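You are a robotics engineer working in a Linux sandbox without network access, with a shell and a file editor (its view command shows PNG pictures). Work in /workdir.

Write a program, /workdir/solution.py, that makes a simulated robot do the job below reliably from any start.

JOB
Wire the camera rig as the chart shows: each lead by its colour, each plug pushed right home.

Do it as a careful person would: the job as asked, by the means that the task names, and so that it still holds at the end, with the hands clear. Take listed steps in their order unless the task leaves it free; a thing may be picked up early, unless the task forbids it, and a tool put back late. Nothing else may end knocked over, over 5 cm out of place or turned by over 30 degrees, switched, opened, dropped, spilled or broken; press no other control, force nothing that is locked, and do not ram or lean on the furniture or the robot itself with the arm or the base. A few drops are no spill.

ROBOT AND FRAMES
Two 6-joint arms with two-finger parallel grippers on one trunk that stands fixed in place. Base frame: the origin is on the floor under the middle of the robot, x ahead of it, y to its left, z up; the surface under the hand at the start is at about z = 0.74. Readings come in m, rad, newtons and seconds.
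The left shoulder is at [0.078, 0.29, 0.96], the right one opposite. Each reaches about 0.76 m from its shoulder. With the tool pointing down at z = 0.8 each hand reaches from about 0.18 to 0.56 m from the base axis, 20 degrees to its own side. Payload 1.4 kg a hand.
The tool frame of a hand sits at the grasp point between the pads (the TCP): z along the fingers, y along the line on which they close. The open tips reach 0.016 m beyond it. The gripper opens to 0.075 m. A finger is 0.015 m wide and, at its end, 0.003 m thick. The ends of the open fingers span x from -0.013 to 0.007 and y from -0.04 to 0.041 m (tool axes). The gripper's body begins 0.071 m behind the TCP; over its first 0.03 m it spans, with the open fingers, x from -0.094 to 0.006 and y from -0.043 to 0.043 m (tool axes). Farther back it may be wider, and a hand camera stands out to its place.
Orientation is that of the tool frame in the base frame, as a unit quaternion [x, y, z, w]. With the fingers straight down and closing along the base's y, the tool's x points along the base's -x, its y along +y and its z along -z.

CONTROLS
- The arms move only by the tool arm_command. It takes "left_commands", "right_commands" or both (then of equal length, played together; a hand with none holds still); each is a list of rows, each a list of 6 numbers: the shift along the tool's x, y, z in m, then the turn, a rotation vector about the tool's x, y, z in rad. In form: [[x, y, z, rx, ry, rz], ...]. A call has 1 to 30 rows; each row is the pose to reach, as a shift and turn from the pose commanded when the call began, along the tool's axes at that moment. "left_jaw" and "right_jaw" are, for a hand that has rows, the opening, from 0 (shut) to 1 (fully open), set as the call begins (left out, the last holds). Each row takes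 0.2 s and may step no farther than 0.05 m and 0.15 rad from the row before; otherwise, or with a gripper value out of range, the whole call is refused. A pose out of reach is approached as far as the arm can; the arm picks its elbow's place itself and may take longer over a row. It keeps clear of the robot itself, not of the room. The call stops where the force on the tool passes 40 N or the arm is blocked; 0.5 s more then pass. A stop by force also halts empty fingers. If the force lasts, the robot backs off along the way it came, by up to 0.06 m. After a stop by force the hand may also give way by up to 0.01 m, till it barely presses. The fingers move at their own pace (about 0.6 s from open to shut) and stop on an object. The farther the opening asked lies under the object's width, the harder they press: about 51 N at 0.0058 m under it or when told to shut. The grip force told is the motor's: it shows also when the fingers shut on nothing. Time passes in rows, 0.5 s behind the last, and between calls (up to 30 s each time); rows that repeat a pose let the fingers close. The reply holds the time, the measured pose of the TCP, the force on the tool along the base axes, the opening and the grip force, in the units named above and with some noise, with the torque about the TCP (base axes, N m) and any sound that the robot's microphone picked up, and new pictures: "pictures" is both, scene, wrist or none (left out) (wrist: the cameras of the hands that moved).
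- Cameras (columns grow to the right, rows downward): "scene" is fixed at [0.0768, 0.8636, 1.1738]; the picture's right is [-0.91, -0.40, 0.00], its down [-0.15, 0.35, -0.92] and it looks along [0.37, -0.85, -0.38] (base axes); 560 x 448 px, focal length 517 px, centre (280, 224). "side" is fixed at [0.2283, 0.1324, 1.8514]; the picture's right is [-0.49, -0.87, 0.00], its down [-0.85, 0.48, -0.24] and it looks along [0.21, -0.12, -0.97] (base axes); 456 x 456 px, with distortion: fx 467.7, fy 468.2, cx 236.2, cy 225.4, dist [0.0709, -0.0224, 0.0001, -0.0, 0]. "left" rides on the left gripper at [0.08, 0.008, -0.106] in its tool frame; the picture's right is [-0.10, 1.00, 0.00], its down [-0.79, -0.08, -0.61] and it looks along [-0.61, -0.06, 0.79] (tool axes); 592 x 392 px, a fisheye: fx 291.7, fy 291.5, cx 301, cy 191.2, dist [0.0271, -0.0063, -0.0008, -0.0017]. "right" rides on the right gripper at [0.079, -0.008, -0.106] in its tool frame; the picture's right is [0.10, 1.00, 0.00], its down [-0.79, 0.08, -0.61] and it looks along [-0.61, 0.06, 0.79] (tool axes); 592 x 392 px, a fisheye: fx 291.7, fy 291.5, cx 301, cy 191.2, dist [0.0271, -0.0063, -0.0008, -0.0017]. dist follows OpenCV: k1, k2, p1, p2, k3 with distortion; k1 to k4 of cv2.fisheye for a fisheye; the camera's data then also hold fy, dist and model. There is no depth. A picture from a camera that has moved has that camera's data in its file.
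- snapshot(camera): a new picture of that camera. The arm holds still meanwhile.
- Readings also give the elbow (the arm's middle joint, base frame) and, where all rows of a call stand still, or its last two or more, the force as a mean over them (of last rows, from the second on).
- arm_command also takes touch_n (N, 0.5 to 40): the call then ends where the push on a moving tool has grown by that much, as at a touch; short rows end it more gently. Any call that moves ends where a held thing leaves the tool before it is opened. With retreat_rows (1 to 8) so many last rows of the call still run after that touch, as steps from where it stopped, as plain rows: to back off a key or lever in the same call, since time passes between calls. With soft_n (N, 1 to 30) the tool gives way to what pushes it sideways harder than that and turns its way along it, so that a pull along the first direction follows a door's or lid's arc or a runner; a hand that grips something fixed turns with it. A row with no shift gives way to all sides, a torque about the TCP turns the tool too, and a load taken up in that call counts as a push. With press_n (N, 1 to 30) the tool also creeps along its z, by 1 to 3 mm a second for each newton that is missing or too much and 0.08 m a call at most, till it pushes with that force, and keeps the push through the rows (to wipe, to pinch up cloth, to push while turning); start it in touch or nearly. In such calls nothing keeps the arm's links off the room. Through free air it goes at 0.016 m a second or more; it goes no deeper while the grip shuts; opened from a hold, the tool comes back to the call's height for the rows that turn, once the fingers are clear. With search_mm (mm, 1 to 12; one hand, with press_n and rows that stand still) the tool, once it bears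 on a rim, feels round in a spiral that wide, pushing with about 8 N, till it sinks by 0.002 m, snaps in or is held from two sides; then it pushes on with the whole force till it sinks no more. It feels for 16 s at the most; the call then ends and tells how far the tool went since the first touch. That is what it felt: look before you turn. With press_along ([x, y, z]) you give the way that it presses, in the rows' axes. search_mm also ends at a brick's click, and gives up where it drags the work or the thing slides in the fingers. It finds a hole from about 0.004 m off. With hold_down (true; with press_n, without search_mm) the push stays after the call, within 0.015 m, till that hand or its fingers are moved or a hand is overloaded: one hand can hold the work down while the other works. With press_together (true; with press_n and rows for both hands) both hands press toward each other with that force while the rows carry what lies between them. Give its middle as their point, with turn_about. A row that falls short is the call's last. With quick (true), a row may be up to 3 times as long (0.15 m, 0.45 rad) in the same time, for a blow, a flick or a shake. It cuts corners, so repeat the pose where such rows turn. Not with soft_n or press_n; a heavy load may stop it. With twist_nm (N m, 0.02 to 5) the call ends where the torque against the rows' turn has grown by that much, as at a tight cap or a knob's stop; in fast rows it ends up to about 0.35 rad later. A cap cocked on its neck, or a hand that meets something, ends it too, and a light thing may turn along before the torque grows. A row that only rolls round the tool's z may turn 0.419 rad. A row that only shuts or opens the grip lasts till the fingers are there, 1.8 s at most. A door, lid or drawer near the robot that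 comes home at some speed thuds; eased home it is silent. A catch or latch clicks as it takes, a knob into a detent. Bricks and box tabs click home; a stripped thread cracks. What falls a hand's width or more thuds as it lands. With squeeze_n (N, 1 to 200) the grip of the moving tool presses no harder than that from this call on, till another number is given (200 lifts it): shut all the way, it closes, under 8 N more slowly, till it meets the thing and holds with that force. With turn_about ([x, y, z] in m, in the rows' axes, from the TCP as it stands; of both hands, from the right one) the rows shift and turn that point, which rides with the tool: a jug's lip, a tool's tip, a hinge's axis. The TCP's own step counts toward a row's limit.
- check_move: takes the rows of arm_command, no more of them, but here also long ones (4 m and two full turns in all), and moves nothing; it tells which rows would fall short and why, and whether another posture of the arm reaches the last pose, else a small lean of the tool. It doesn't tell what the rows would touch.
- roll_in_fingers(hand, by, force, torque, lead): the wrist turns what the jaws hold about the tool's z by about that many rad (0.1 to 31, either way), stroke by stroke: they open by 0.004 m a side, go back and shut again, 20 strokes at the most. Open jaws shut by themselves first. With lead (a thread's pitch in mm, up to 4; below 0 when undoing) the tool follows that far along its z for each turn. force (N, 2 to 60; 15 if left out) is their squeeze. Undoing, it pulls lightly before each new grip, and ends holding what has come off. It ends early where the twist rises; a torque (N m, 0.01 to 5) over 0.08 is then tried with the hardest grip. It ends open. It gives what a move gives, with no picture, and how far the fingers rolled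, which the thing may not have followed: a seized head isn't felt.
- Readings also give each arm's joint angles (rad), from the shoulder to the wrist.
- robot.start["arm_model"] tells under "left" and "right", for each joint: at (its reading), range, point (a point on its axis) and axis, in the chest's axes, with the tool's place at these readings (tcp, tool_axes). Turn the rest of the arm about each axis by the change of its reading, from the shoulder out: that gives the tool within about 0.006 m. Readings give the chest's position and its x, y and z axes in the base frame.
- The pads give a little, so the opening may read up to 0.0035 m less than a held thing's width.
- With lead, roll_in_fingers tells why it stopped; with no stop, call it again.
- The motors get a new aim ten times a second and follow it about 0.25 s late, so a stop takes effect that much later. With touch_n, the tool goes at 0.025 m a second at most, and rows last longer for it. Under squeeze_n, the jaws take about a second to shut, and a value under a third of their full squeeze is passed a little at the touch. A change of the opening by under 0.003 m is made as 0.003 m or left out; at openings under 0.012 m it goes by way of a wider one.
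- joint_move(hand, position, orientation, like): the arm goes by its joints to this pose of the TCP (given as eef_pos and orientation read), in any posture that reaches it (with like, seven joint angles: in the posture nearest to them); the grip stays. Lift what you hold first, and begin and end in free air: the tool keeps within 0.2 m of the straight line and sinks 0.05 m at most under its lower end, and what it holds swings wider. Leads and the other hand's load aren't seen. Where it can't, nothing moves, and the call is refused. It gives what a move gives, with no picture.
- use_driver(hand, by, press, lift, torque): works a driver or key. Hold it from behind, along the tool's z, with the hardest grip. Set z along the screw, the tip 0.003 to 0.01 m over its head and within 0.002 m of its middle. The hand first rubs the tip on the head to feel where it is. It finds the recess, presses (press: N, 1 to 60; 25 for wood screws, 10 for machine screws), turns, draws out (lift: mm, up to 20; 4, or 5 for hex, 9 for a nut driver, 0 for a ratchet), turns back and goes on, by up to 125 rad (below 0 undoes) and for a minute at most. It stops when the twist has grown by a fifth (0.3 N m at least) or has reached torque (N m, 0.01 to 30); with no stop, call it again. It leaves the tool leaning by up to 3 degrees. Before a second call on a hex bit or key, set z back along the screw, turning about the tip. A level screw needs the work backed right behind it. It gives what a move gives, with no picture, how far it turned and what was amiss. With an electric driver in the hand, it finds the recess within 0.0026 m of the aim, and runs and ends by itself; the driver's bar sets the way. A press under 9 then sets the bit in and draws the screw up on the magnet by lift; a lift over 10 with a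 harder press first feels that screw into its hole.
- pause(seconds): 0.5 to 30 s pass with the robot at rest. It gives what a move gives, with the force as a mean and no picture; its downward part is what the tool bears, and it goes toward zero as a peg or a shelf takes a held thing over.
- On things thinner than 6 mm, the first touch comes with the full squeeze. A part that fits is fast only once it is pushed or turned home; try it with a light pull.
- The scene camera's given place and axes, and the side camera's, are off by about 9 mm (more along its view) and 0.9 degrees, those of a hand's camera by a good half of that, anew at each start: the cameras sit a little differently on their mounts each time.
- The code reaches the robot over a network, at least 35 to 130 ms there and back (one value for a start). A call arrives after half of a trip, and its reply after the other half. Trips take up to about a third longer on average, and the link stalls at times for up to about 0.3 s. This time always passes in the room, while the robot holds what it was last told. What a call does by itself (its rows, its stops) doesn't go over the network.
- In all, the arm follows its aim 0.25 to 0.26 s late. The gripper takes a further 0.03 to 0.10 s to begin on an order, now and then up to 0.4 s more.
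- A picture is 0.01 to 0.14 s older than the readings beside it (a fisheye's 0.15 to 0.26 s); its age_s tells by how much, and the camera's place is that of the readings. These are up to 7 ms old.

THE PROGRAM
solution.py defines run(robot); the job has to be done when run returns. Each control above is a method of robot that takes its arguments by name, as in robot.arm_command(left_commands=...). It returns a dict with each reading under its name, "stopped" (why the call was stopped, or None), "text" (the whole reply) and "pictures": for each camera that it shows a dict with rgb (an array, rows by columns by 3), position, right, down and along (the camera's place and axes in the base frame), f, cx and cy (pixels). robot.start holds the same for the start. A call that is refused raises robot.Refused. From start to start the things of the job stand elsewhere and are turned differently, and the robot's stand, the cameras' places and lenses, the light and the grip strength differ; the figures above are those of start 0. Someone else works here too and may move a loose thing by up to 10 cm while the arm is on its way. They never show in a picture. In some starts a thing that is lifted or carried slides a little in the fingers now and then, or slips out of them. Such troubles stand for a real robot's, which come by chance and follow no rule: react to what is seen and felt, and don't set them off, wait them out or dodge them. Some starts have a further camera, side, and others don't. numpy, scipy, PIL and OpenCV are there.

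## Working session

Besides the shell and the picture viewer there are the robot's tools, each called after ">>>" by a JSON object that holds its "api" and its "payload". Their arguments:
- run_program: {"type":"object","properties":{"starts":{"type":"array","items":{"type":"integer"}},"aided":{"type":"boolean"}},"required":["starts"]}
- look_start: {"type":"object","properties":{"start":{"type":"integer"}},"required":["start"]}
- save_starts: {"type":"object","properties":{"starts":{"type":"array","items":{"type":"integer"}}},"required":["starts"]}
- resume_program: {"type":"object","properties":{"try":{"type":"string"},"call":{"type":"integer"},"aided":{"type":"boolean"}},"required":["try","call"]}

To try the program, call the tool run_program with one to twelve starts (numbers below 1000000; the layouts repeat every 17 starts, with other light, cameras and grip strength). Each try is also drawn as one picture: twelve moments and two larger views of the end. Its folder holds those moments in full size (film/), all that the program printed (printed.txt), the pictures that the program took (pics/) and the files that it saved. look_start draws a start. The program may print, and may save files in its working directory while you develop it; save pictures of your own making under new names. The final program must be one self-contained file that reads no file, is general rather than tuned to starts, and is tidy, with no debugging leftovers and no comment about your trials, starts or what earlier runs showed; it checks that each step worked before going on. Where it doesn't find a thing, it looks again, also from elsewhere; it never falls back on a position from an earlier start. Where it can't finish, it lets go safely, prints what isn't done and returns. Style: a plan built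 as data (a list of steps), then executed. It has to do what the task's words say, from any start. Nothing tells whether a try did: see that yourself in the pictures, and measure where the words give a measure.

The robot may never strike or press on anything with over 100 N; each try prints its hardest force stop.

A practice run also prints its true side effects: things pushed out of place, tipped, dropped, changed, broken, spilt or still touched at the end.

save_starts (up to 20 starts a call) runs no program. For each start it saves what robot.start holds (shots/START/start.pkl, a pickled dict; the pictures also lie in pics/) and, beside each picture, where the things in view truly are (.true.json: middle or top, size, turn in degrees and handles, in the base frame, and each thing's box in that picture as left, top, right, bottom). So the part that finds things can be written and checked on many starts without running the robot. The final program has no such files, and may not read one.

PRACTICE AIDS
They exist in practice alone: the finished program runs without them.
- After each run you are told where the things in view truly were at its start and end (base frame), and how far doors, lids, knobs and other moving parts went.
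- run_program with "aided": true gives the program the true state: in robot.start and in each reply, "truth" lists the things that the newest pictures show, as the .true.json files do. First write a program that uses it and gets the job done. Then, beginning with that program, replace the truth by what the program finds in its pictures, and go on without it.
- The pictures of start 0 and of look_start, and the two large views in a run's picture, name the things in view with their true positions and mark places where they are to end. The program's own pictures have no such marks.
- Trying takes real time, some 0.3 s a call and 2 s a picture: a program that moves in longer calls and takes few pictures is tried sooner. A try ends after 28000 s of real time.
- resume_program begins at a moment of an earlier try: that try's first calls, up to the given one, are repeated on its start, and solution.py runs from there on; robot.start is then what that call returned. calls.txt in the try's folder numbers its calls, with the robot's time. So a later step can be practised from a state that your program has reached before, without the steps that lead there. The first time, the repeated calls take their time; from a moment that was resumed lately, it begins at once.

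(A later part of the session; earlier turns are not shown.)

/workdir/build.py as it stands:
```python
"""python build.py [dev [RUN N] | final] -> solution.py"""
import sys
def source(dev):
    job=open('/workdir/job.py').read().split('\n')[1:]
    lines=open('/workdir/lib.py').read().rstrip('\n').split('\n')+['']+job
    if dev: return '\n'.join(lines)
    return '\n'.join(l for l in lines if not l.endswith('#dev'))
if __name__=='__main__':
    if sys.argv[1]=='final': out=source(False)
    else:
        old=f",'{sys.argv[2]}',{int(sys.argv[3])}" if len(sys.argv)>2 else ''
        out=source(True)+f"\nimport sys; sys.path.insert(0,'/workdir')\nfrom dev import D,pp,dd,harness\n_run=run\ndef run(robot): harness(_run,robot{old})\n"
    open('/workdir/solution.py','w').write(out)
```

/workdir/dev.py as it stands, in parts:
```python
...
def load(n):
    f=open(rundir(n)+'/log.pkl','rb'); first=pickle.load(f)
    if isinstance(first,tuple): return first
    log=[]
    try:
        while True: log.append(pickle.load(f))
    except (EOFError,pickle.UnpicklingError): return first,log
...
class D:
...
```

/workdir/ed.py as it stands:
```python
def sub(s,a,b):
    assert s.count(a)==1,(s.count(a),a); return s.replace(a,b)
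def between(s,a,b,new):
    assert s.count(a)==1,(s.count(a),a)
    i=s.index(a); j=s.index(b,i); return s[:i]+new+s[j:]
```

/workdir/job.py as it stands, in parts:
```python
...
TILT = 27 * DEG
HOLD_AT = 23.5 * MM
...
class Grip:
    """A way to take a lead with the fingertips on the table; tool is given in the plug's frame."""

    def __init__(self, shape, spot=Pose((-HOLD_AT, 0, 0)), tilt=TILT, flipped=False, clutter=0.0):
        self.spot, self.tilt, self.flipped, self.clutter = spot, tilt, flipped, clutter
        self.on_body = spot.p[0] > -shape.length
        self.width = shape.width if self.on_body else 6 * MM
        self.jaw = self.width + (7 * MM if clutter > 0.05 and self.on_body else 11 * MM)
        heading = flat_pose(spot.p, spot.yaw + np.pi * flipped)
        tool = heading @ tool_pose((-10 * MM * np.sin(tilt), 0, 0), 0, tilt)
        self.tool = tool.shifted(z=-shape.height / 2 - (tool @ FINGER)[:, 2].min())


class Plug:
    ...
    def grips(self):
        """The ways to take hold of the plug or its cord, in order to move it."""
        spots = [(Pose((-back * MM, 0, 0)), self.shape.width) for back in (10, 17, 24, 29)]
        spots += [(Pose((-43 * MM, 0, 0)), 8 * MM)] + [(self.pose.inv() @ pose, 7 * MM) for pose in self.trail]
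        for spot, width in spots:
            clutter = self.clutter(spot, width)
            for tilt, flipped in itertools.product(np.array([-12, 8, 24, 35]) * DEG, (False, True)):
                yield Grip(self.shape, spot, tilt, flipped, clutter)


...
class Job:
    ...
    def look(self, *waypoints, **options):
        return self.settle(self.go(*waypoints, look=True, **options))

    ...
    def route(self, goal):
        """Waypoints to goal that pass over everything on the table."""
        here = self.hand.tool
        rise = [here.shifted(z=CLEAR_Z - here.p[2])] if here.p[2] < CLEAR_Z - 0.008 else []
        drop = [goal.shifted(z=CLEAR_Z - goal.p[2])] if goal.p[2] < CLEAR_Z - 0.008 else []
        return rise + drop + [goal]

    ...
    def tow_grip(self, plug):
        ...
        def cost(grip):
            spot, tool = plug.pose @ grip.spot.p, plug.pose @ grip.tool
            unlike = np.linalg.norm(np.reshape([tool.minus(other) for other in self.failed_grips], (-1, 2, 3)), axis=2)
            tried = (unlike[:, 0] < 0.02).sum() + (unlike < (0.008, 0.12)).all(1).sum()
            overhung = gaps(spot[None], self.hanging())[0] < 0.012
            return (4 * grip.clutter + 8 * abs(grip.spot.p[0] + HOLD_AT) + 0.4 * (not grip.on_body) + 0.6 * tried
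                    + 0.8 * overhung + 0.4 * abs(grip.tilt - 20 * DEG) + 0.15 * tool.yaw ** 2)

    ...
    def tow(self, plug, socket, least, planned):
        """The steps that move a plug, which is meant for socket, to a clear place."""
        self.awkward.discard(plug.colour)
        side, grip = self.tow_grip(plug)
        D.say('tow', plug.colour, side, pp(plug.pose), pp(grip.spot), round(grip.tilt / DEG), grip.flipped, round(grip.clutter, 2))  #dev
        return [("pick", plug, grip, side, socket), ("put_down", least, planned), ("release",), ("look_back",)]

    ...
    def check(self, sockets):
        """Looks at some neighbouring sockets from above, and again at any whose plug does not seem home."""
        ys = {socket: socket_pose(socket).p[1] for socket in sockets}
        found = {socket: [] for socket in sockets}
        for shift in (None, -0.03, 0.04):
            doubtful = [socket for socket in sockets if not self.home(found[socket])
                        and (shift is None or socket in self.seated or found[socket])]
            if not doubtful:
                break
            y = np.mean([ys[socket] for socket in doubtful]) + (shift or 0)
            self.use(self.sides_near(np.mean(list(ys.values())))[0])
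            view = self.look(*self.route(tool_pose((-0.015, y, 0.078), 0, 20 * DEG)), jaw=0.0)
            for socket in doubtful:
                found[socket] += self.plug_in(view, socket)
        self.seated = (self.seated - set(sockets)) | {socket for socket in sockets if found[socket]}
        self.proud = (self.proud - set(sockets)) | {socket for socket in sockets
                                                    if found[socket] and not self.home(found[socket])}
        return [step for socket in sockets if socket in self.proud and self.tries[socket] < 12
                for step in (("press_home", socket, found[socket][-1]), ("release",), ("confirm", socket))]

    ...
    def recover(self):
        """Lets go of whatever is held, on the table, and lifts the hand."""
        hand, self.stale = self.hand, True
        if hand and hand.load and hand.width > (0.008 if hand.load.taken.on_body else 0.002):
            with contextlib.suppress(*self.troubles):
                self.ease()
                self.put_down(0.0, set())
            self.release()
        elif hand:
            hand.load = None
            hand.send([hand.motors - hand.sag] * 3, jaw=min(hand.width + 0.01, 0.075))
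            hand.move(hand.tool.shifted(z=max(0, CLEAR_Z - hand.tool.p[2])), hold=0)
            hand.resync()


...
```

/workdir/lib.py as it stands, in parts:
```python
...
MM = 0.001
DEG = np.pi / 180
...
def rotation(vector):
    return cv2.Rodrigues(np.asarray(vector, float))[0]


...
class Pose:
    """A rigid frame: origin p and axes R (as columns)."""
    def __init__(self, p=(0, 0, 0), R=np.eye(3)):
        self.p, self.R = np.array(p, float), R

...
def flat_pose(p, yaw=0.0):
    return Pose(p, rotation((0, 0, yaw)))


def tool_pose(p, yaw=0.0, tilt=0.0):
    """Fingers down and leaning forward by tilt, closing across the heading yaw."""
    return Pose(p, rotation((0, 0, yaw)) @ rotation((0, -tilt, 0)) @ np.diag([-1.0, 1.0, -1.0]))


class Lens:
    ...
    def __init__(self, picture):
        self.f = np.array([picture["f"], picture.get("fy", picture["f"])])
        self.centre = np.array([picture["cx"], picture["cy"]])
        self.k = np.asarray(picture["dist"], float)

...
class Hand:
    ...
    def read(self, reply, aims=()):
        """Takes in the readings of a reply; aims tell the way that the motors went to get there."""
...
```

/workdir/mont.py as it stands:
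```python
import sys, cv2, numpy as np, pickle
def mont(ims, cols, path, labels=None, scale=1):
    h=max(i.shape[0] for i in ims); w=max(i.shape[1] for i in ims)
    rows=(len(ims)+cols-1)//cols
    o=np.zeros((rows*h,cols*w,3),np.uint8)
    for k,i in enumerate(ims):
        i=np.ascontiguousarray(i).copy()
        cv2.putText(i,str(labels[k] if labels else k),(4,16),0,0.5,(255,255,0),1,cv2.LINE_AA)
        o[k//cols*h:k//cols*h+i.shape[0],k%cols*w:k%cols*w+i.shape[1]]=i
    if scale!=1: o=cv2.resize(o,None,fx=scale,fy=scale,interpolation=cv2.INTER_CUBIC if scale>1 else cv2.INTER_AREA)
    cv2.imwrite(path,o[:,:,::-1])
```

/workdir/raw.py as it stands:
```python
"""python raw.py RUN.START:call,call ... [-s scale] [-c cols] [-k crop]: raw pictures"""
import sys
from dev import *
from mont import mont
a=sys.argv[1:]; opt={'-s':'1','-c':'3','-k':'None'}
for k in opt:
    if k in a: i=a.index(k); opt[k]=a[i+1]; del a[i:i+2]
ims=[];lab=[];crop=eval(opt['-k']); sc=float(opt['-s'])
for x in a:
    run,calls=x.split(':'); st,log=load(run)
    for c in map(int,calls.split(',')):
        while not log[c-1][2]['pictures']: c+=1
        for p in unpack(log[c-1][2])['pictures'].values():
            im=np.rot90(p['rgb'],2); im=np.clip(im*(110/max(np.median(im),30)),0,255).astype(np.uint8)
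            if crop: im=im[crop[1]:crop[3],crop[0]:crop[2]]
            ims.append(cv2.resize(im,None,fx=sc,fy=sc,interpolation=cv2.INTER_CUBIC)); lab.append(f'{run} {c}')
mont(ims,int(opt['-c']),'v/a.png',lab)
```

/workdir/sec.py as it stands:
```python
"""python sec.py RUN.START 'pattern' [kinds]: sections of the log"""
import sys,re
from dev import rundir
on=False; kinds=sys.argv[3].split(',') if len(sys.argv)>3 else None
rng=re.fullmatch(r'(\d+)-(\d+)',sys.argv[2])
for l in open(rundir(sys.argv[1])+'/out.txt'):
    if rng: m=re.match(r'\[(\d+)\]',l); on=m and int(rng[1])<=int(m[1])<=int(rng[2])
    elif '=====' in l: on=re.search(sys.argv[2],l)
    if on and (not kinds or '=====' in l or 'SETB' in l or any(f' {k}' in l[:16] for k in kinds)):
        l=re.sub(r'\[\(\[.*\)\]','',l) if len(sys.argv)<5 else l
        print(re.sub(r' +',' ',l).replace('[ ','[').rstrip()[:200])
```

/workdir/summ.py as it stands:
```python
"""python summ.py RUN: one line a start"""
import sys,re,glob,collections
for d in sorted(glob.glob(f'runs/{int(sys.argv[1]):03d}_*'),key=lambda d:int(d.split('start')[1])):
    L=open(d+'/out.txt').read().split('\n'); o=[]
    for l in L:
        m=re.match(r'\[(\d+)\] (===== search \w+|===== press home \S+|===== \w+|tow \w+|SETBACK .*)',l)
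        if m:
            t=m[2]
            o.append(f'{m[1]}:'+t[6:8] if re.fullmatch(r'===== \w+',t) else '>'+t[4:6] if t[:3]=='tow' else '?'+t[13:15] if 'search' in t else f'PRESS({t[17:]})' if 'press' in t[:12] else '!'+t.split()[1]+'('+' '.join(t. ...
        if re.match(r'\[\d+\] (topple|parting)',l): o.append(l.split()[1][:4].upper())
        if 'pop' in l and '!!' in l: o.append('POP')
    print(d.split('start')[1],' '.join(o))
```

View /workdir/v/a.png

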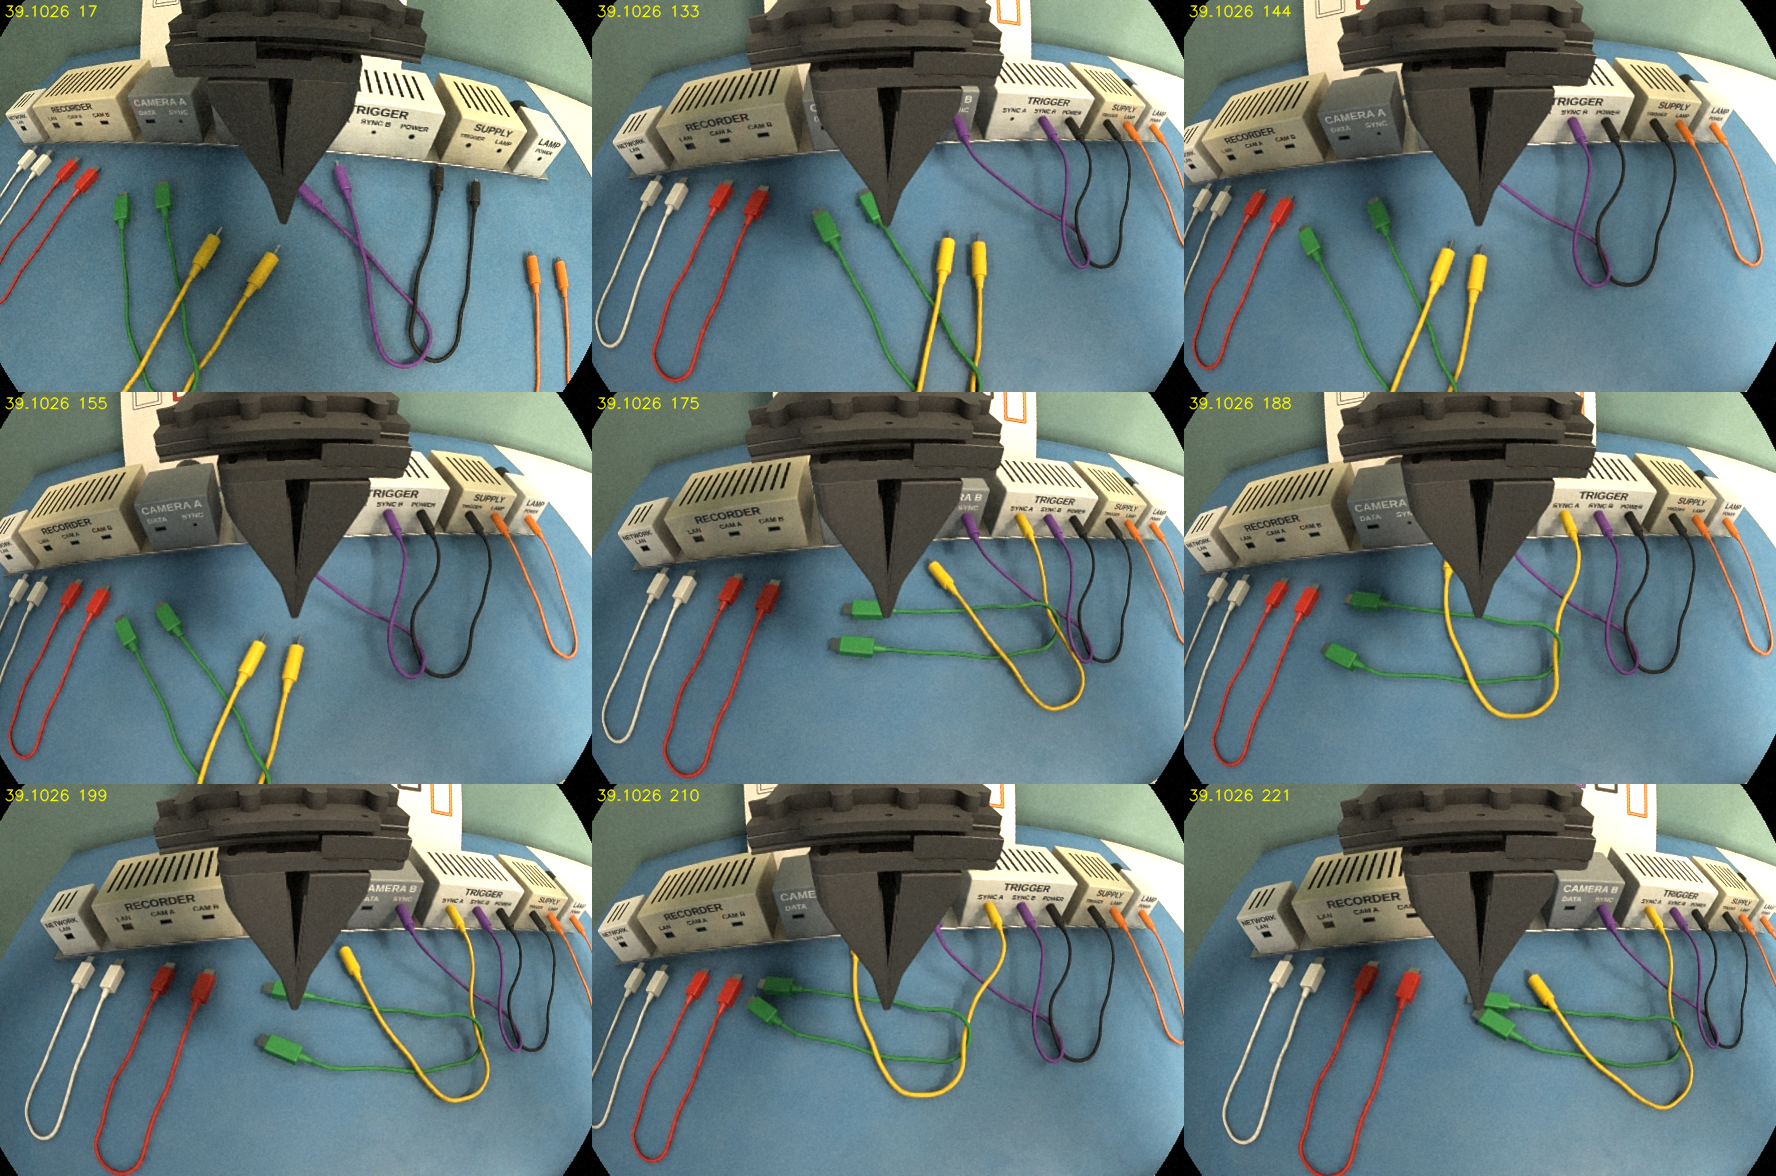

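```bash
cd /workdir && cp job.py old/job39.py && cp lib.py old/lib39.py && python - <<'E'
from ed import *
s=open('job.py').read()
s=between(s,'''    def __init__(self, shape, spot=Pose((-HOLD_AT''','''        self.tool = tool.shifted''','''    def __init__(self, shape, spot=Pose((-HOLD_AT, 0, 0)), tilt=TILT, lean=0.0, flipped=False, clutter=0.0):
        self.spot, self.tilt, self.lean, self.flipped, self.clutter = spot, tilt, lean, flipped, clutter
        self.on_body = spot.p[0] > -shape.length
        self.width = shape.width if self.on_body else 4.5 * MM
        self.jaw = self.width + (7 * MM if clutter > 0.05 else 11 * MM) if self.on_body else 17 * MM
        heading = flat_pose(spot.p, spot.yaw + np.pi * flipped) @ Pose(R=rotation((lean, 0, 0)))
        tool = heading @ tool_pose((-10 * MM * np.sin(tilt), 0, 0), 0, tilt)
''')
s=sub(s,'''            for tilt, flipped in itertools.product(np.array([-12, 8, 24, 35]) * DEG, (False, True)):
                yield Grip(self.shape, spot, tilt, flipped, clutter)
''','''            for tilt, lean, flipped in itertools.product((-12, 8, 24, 35), (0, -14, 14), (False, True)):
                yield Grip(self.shape, spot, tilt * DEG, lean * DEG, flipped, clutter)
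''')
s=sub(s,"0.4 * abs(grip.tilt - 20 * DEG) + 0.15","0.4 * abs(grip.tilt - 20 * DEG) + 2.5 * abs(grip.lean) + 0.15")
s=sub(s,"round(grip.tilt / DEG), grip.flipped,","round(grip.tilt / DEG), grip.flipped, 'lean', round(grip.lean / DEG),")
s=sub(s,"hand.width > (0.008 if hand.load.taken.on_body else 0.002)","hand.width > (0.008 if hand.load.taken.on_body else 0.0005)")
s=sub(s,'''            view = self.look(*self.route(tool_pose((-0.015, y, 0.078), 0, 20 * DEG)), jaw=0.0)
''','''            for x, z in ((-0.02, 0.07), (-0.04, 0.06)):
                view = self.look(*self.route(tool_pose((x, y, z), 0, 20 * DEG)), jaw=0.0)
                if view.sighted:
                    break
''')
open('job.py','w').write(s)
E
grep -n "flipped" job.py | cut -c1-150
python build.py dev 39.1026 307 && python - <<'E'
from ed import *
s=open('solution.py').read()
s=sub(s,"(-12, 8, 24, 35), (0, -14, 14),","(-12, 8, 24, 35), (0, -14, 14) if len(D.robot.log)>306 else (0,),")
s=sub(s,"shape.width if self.on_body else 4.5 * MM","shape.width if self.on_body else (4.5 if len(D.robot.log)>306 else 6) * MM")
open('solution.py','w').write(s)
E
sed -n 305,310p runs/039_start1026/calls.txt | cut -c1-120
```

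```text
77:    def __init__(self, shape, spot=Pose((-HOLD_AT, 0, 0)), tilt=TILT, lean=0.0, flipped=False, clutter=0.0):
78:        self.spot, self.tilt, self.lean, self.flipped, self.clutter = spot, tilt, lean, flipped, clutter
82:        heading = flat_pose(spot.p, spot.yaw + np.pi * flipped) @ Pose(R=rotation((lean, 0, 0)))
165:            for tilt, lean, flipped in itertools.product((-12, 8, 24, 35), (0, -14, 14), (False, True)):
166:                yield Grip(self.shape, spot, tilt * DEG, lean * DEG, flipped, clutter)
590:        D.say('tow', plug.colour, side, pp(plug.pose), pp(grip.spot), round(grip.tilt / DEG), grip.flipped, 'lean', round(grip.lean / DEG), round(
305 833.1 s arm_command
306 837.3 s arm_command
307 843.0 s arm_command
308 851.2 s arm_command
309 852.1 s arm_command
310 855.2 s arm_command
```

>>> {"api": "resume_program", "payload": {"try": "039_start1026", "call": 307, "aided": true}}

```text
start 1026: the program ran to its end; ended at 1415 s after 187 calls; force stops 0; side effects: none; picture: runs/040_start1026/film.png
truly, at the start (base frame, m): white lead middle [0.382, 0.366, 0.743]; white plug middle [0.503, 0.366, 0.747], turned -102.0 degrees; white plug middle [0.492, 0.317, 0.747], turned -102.0 degrees; red lead middle [0.363, 0.26, 0.743]; red plug middle [0.482, 0.25, 0.746], turned -107.0 degrees; red plug middle [0.467, 0.202, 0.746], turned -107.0 degrees; green lead middle [0.337, 0.05, 0.743]; green plug middle [0.431, 0.123, 0.746], turned -66.0 degrees; green plug middle [0.452, 0.078, 0.746], turned -65.0 degrees; yellow lead middle [0.279, 0.023, 0.746]; yellow plug middle [0.397, 0.013, 0.747], turned -106.0 degrees; yellow plug middle [0.385, -0.042, 0.746], turned -114.0 degrees; purple lead middle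 [0.382, -0.143, 0.747]; purple plug middle [0.472, -0.075, 0.747], turned 133.0 degrees; purple plug middle [0.497, -0.112, 0.746], turned 102.0 degrees; black lead middle [0.392, -0.214, 0.744]
truly, at the end (base frame, m): white lead middle [0.41, 0.338, 0.761]; white plug middle [0.525, 0.384, 0.781], turned -89.0 degrees; white plug middle [0.525, 0.295, 0.781], turned -90.0 degrees; red lead middle [0.411, 0.183, 0.762]; red plug middle [0.523, 0.245, 0.781], turned -90.0 degrees; red plug middle [0.523, 0.121, 0.781], turned -90.0 degrees; green lead middle [0.463, 0.028, 0.769]; green plug middle [0.525, 0.159, 0.752], turned -26.0 degrees; green plug middle [0.523, 0.016, 0.781], turned -90.0 degrees; yellow lead middle [0.432, -0.012, 0.768]; yellow plug middle [0.525, 0.078, 0.781], turned -89.0 degrees; yellow plug middle [0.525, -0.098, 0.781], turned -91.0 degrees; purple lead middle [0.424, -0.101, 0.768]; purple plug middle [0.525, -0.027, 0.781], turned 91.0 degrees; purple plug middle [0.525, -0.143, 0.781], turned 90.0 degrees; black lead middle [0.42, -0.189, 0.761]
494 calls 3 setbacks; Not plugged in: RECORDER/CAM B
```

```bash
cd /workdir && python summ.py 40 | sed 's/.*298:/298:/'; python sec.py 40.1026 307-500 tow,put,width,seat,'  !!' | cut -c1-170 | grep -v "seat.* 1.0 \[" | head -70; python raw.py 40.1026:308,309,316,319,330,345,360,380,490 -c 3
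```

```text
298:gr >gr !pick(plug alone) 306:gr >gr 318:gr PART POP ?gr ?gr 385:re 400:re 414:wh 429:wh ?gr ?gr
[307] tow green left [-53.2 185.0 -35.9 0.0 0.0 103.1] [-74.0 -0.9 -2.9 0.0 0.0 -0.0] 24 True lean 14 0.0
[310] width 0.0018 59.0
[310] put down [-140.0 157.0 -35.8 0.0 0.0 41.1]
[318] ===== green CAMERA B/DATA [-104.5 175.6 -35.9 0.0 0.0 46.6] try 5
[322] width 0.0161 59.1
[323] !! arm_command ['heard: pop']
[326] !! arm_command ['heard: snap']
[331] seat NETWORK/LAN 24 [3.7 0.7 0.3 -0.2 0.3 0.1] 0.32 0.0 [3.7 -9.0]
[331] seat RECORDER/LAN 24 [3.9 0.2 0.1 -0.1 0.2 0.9] 0.36 0.0 [3.9 -9.2]
[331] seat RECORDER/CAM A 24 [-0.9 -0.7 -0.0 -0.0 -0.5 9.7] 0.07 0.0 [2.1 -7.6 -0.6 -1.1 -0.9 0.8]
[332] seat RECORDER/CAM B 28 [-1.8 0.0 -0.0 0.0 0.0 -0.1] 0.09 0.0 [-1.8 -8.9 -1.0 -1.6 -1.9 -1.3]
[332] seat CAMERA A/DATA 28 [-0.9 -1.4 -0.0 -0.0 -0.0 20.0] 0.08 0.0 [-1.3 -7.2 -3.1 -0.7 -2.2 -0.9]
[333] seat RECORDER/CAM B 30 [-0.5 -2.4 -0.1 0.1 0.8 22.3] 0.13 0.0 [-1.9 -7.9 -1.0 -1.5 -1.8 -0.5]
[334] seat RECORDER/CAM B 28 [-2.2 -1.3 -0.0 -0.1 -0.6 19.7] 0.12 0.09 [-2.1 -8.9 -0.6 -1.5 -2.2 -2.2]
[340] ===== search green
[357] seat NETWORK/LAN 27 [3.8 0.5 0.2 -0.1 1.1 -0.4] 0.22 0.0 [3.8 -9.3]
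[357] seat RECORDER/LAN 27 [-9.2 -0.5 -0.0 0.0 0.3 0.9] 0.29 0.0 [3.8 -9.2]
[357] seat RECORDER/CAM A 27 [-1.0 -0.8 0.0 0.0 0.3 10.3] 0.07 0.0 [0.0 -7.6 0.4 -1.3 -1.0 -0.9]
[358] seat RECORDER/CAM B 32 [-1.8 0.0 -0.0 -0.0 -0.0 -0.1] 0.1 0.0 [-1.8 -2.1 -0.9 -1.7 -1.7 -0.1]
[358] seat CAMERA A/DATA 32 [-0.0 -0.2 -0.0 -0.0 -0.0 0.3] 0.06 0.0 [-0.0 -7.5 -2.9 -3.5 -1.9 -0.2]
[361] ===== search green
[381] seat NETWORK/LAN 27 [3.8 0.4 0.2 -0.0 1.2 -0.4] 0.26 0.0 [3.8 -9.0]
[381] seat RECORDER/LAN 27 [3.7 0.2 0.1 -0.1 0.2 -0.2] 0.2 0.0 [3.7 -9.2]
[381] seat RECORDER/CAM A 27 [-0.8 -1.1 -0.1 -0.1 -0.7 19.6] 0.05 0.0 [-0.3 -6.3 -1.3 -0.5 -0.3 -0.8]
[382] seat RECORDER/CAM B 30 [-1.9 0.1 -0.0 0.0 -0.2 0.1] 0.13 0.0 [-1.9 -2.1 -2.4 -2.2 -2.6 -0.2]
[382] seat CAMERA A/DATA 30 [-2.2 0.5 -0.0 0.0 -0.6 -9.4] 0.08 0.0 [0.4 -6.9 -1.7 -2.2 -2.3 -0.9]
[385] ===== red CAMERA A/DATA [-112.2 264.3 -36.1 0.0 0.0 10.3] try 1
[390] width 0.0161 59.5
[394] !! arm_command ['heard: snap']
[400] ===== red RECORDER/CAM A [-80.1 296.2 -35.9 0.0 0.0 42.5] try 1
[404] width 0.0161 59.0
[408] !! arm_command ['heard: snap']
[414] ===== white RECORDER/LAN [-23.8 310.1 -34.8 0.0 0.0 -15.5] try 1
[418] width 0.0159 59.2
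[423] !! arm_command ['heard: snap']
[429] ===== white NETWORK/LAN [-16.0 363.8 -33.3 0.0 0.0 -8.5] try 1
[433] width 0.0163 59.0
[438] !! arm_command ['heard: snap']
[442] ===== search green
[463] seat RECORDER/CAM B 23 [-2.0 -0.5 0.0 0.1 0.4 9.6] 0.11 0.0 [-1.7 -7.9 -1.2 -1.5 -2.0 -0.9]
[466] ===== search green
[489] seat RECORDER/CAM B 22 [-2.1 -0.0 -0.1 -0.0 -0.0 -0.0] 0.14 0.0 [-2.1 -2.4 -1.0 -1.7 -2.2 -1.2]
```

View /workdir/v/a.png

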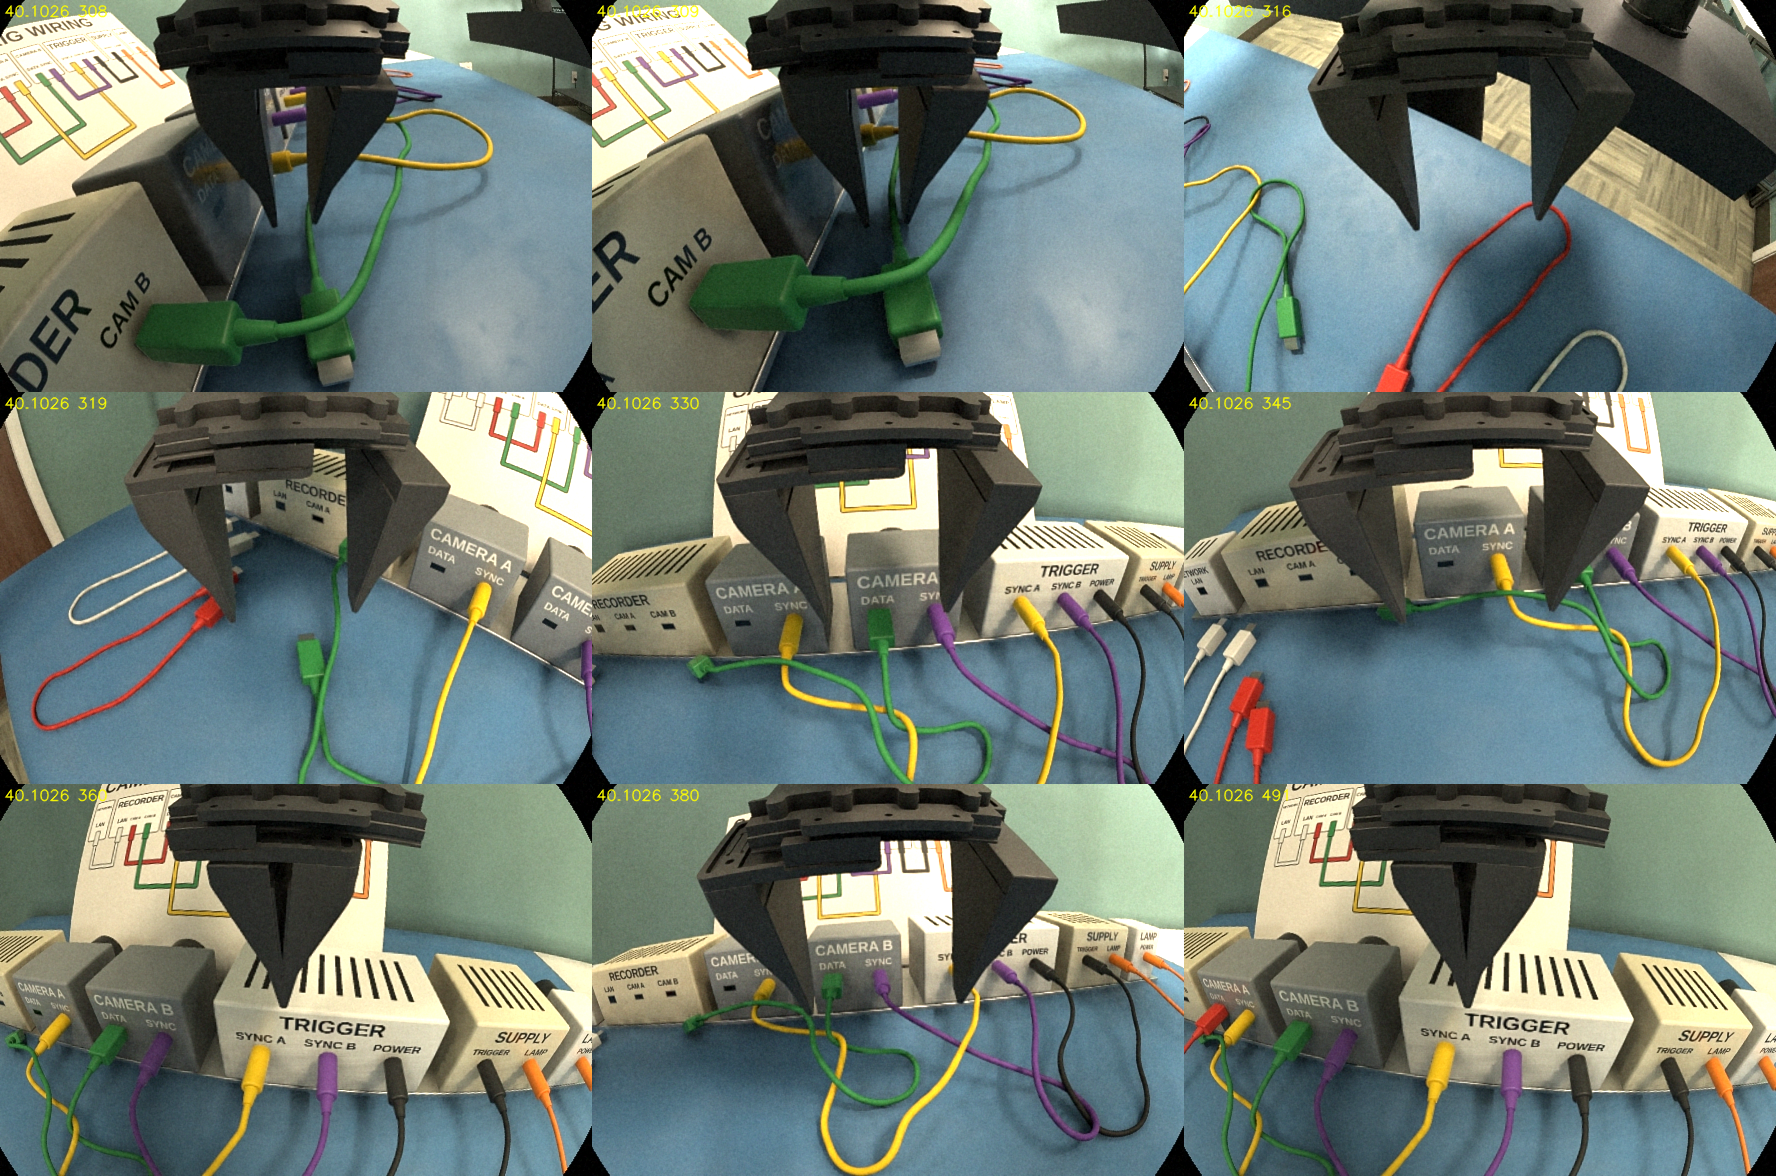

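```bash
cd /workdir && python build.py dev && python -c "
print([(s,s%17) for s in (142,159,176,193,140,157,162,179,147,164,137,146)])"
```

```text
[(142, 6), (159, 6), (176, 6), (193, 6), (140, 4), (157, 4), (162, 9), (179, 9), (147, 11), (164, 11), (137, 1), (146, 10)]
```

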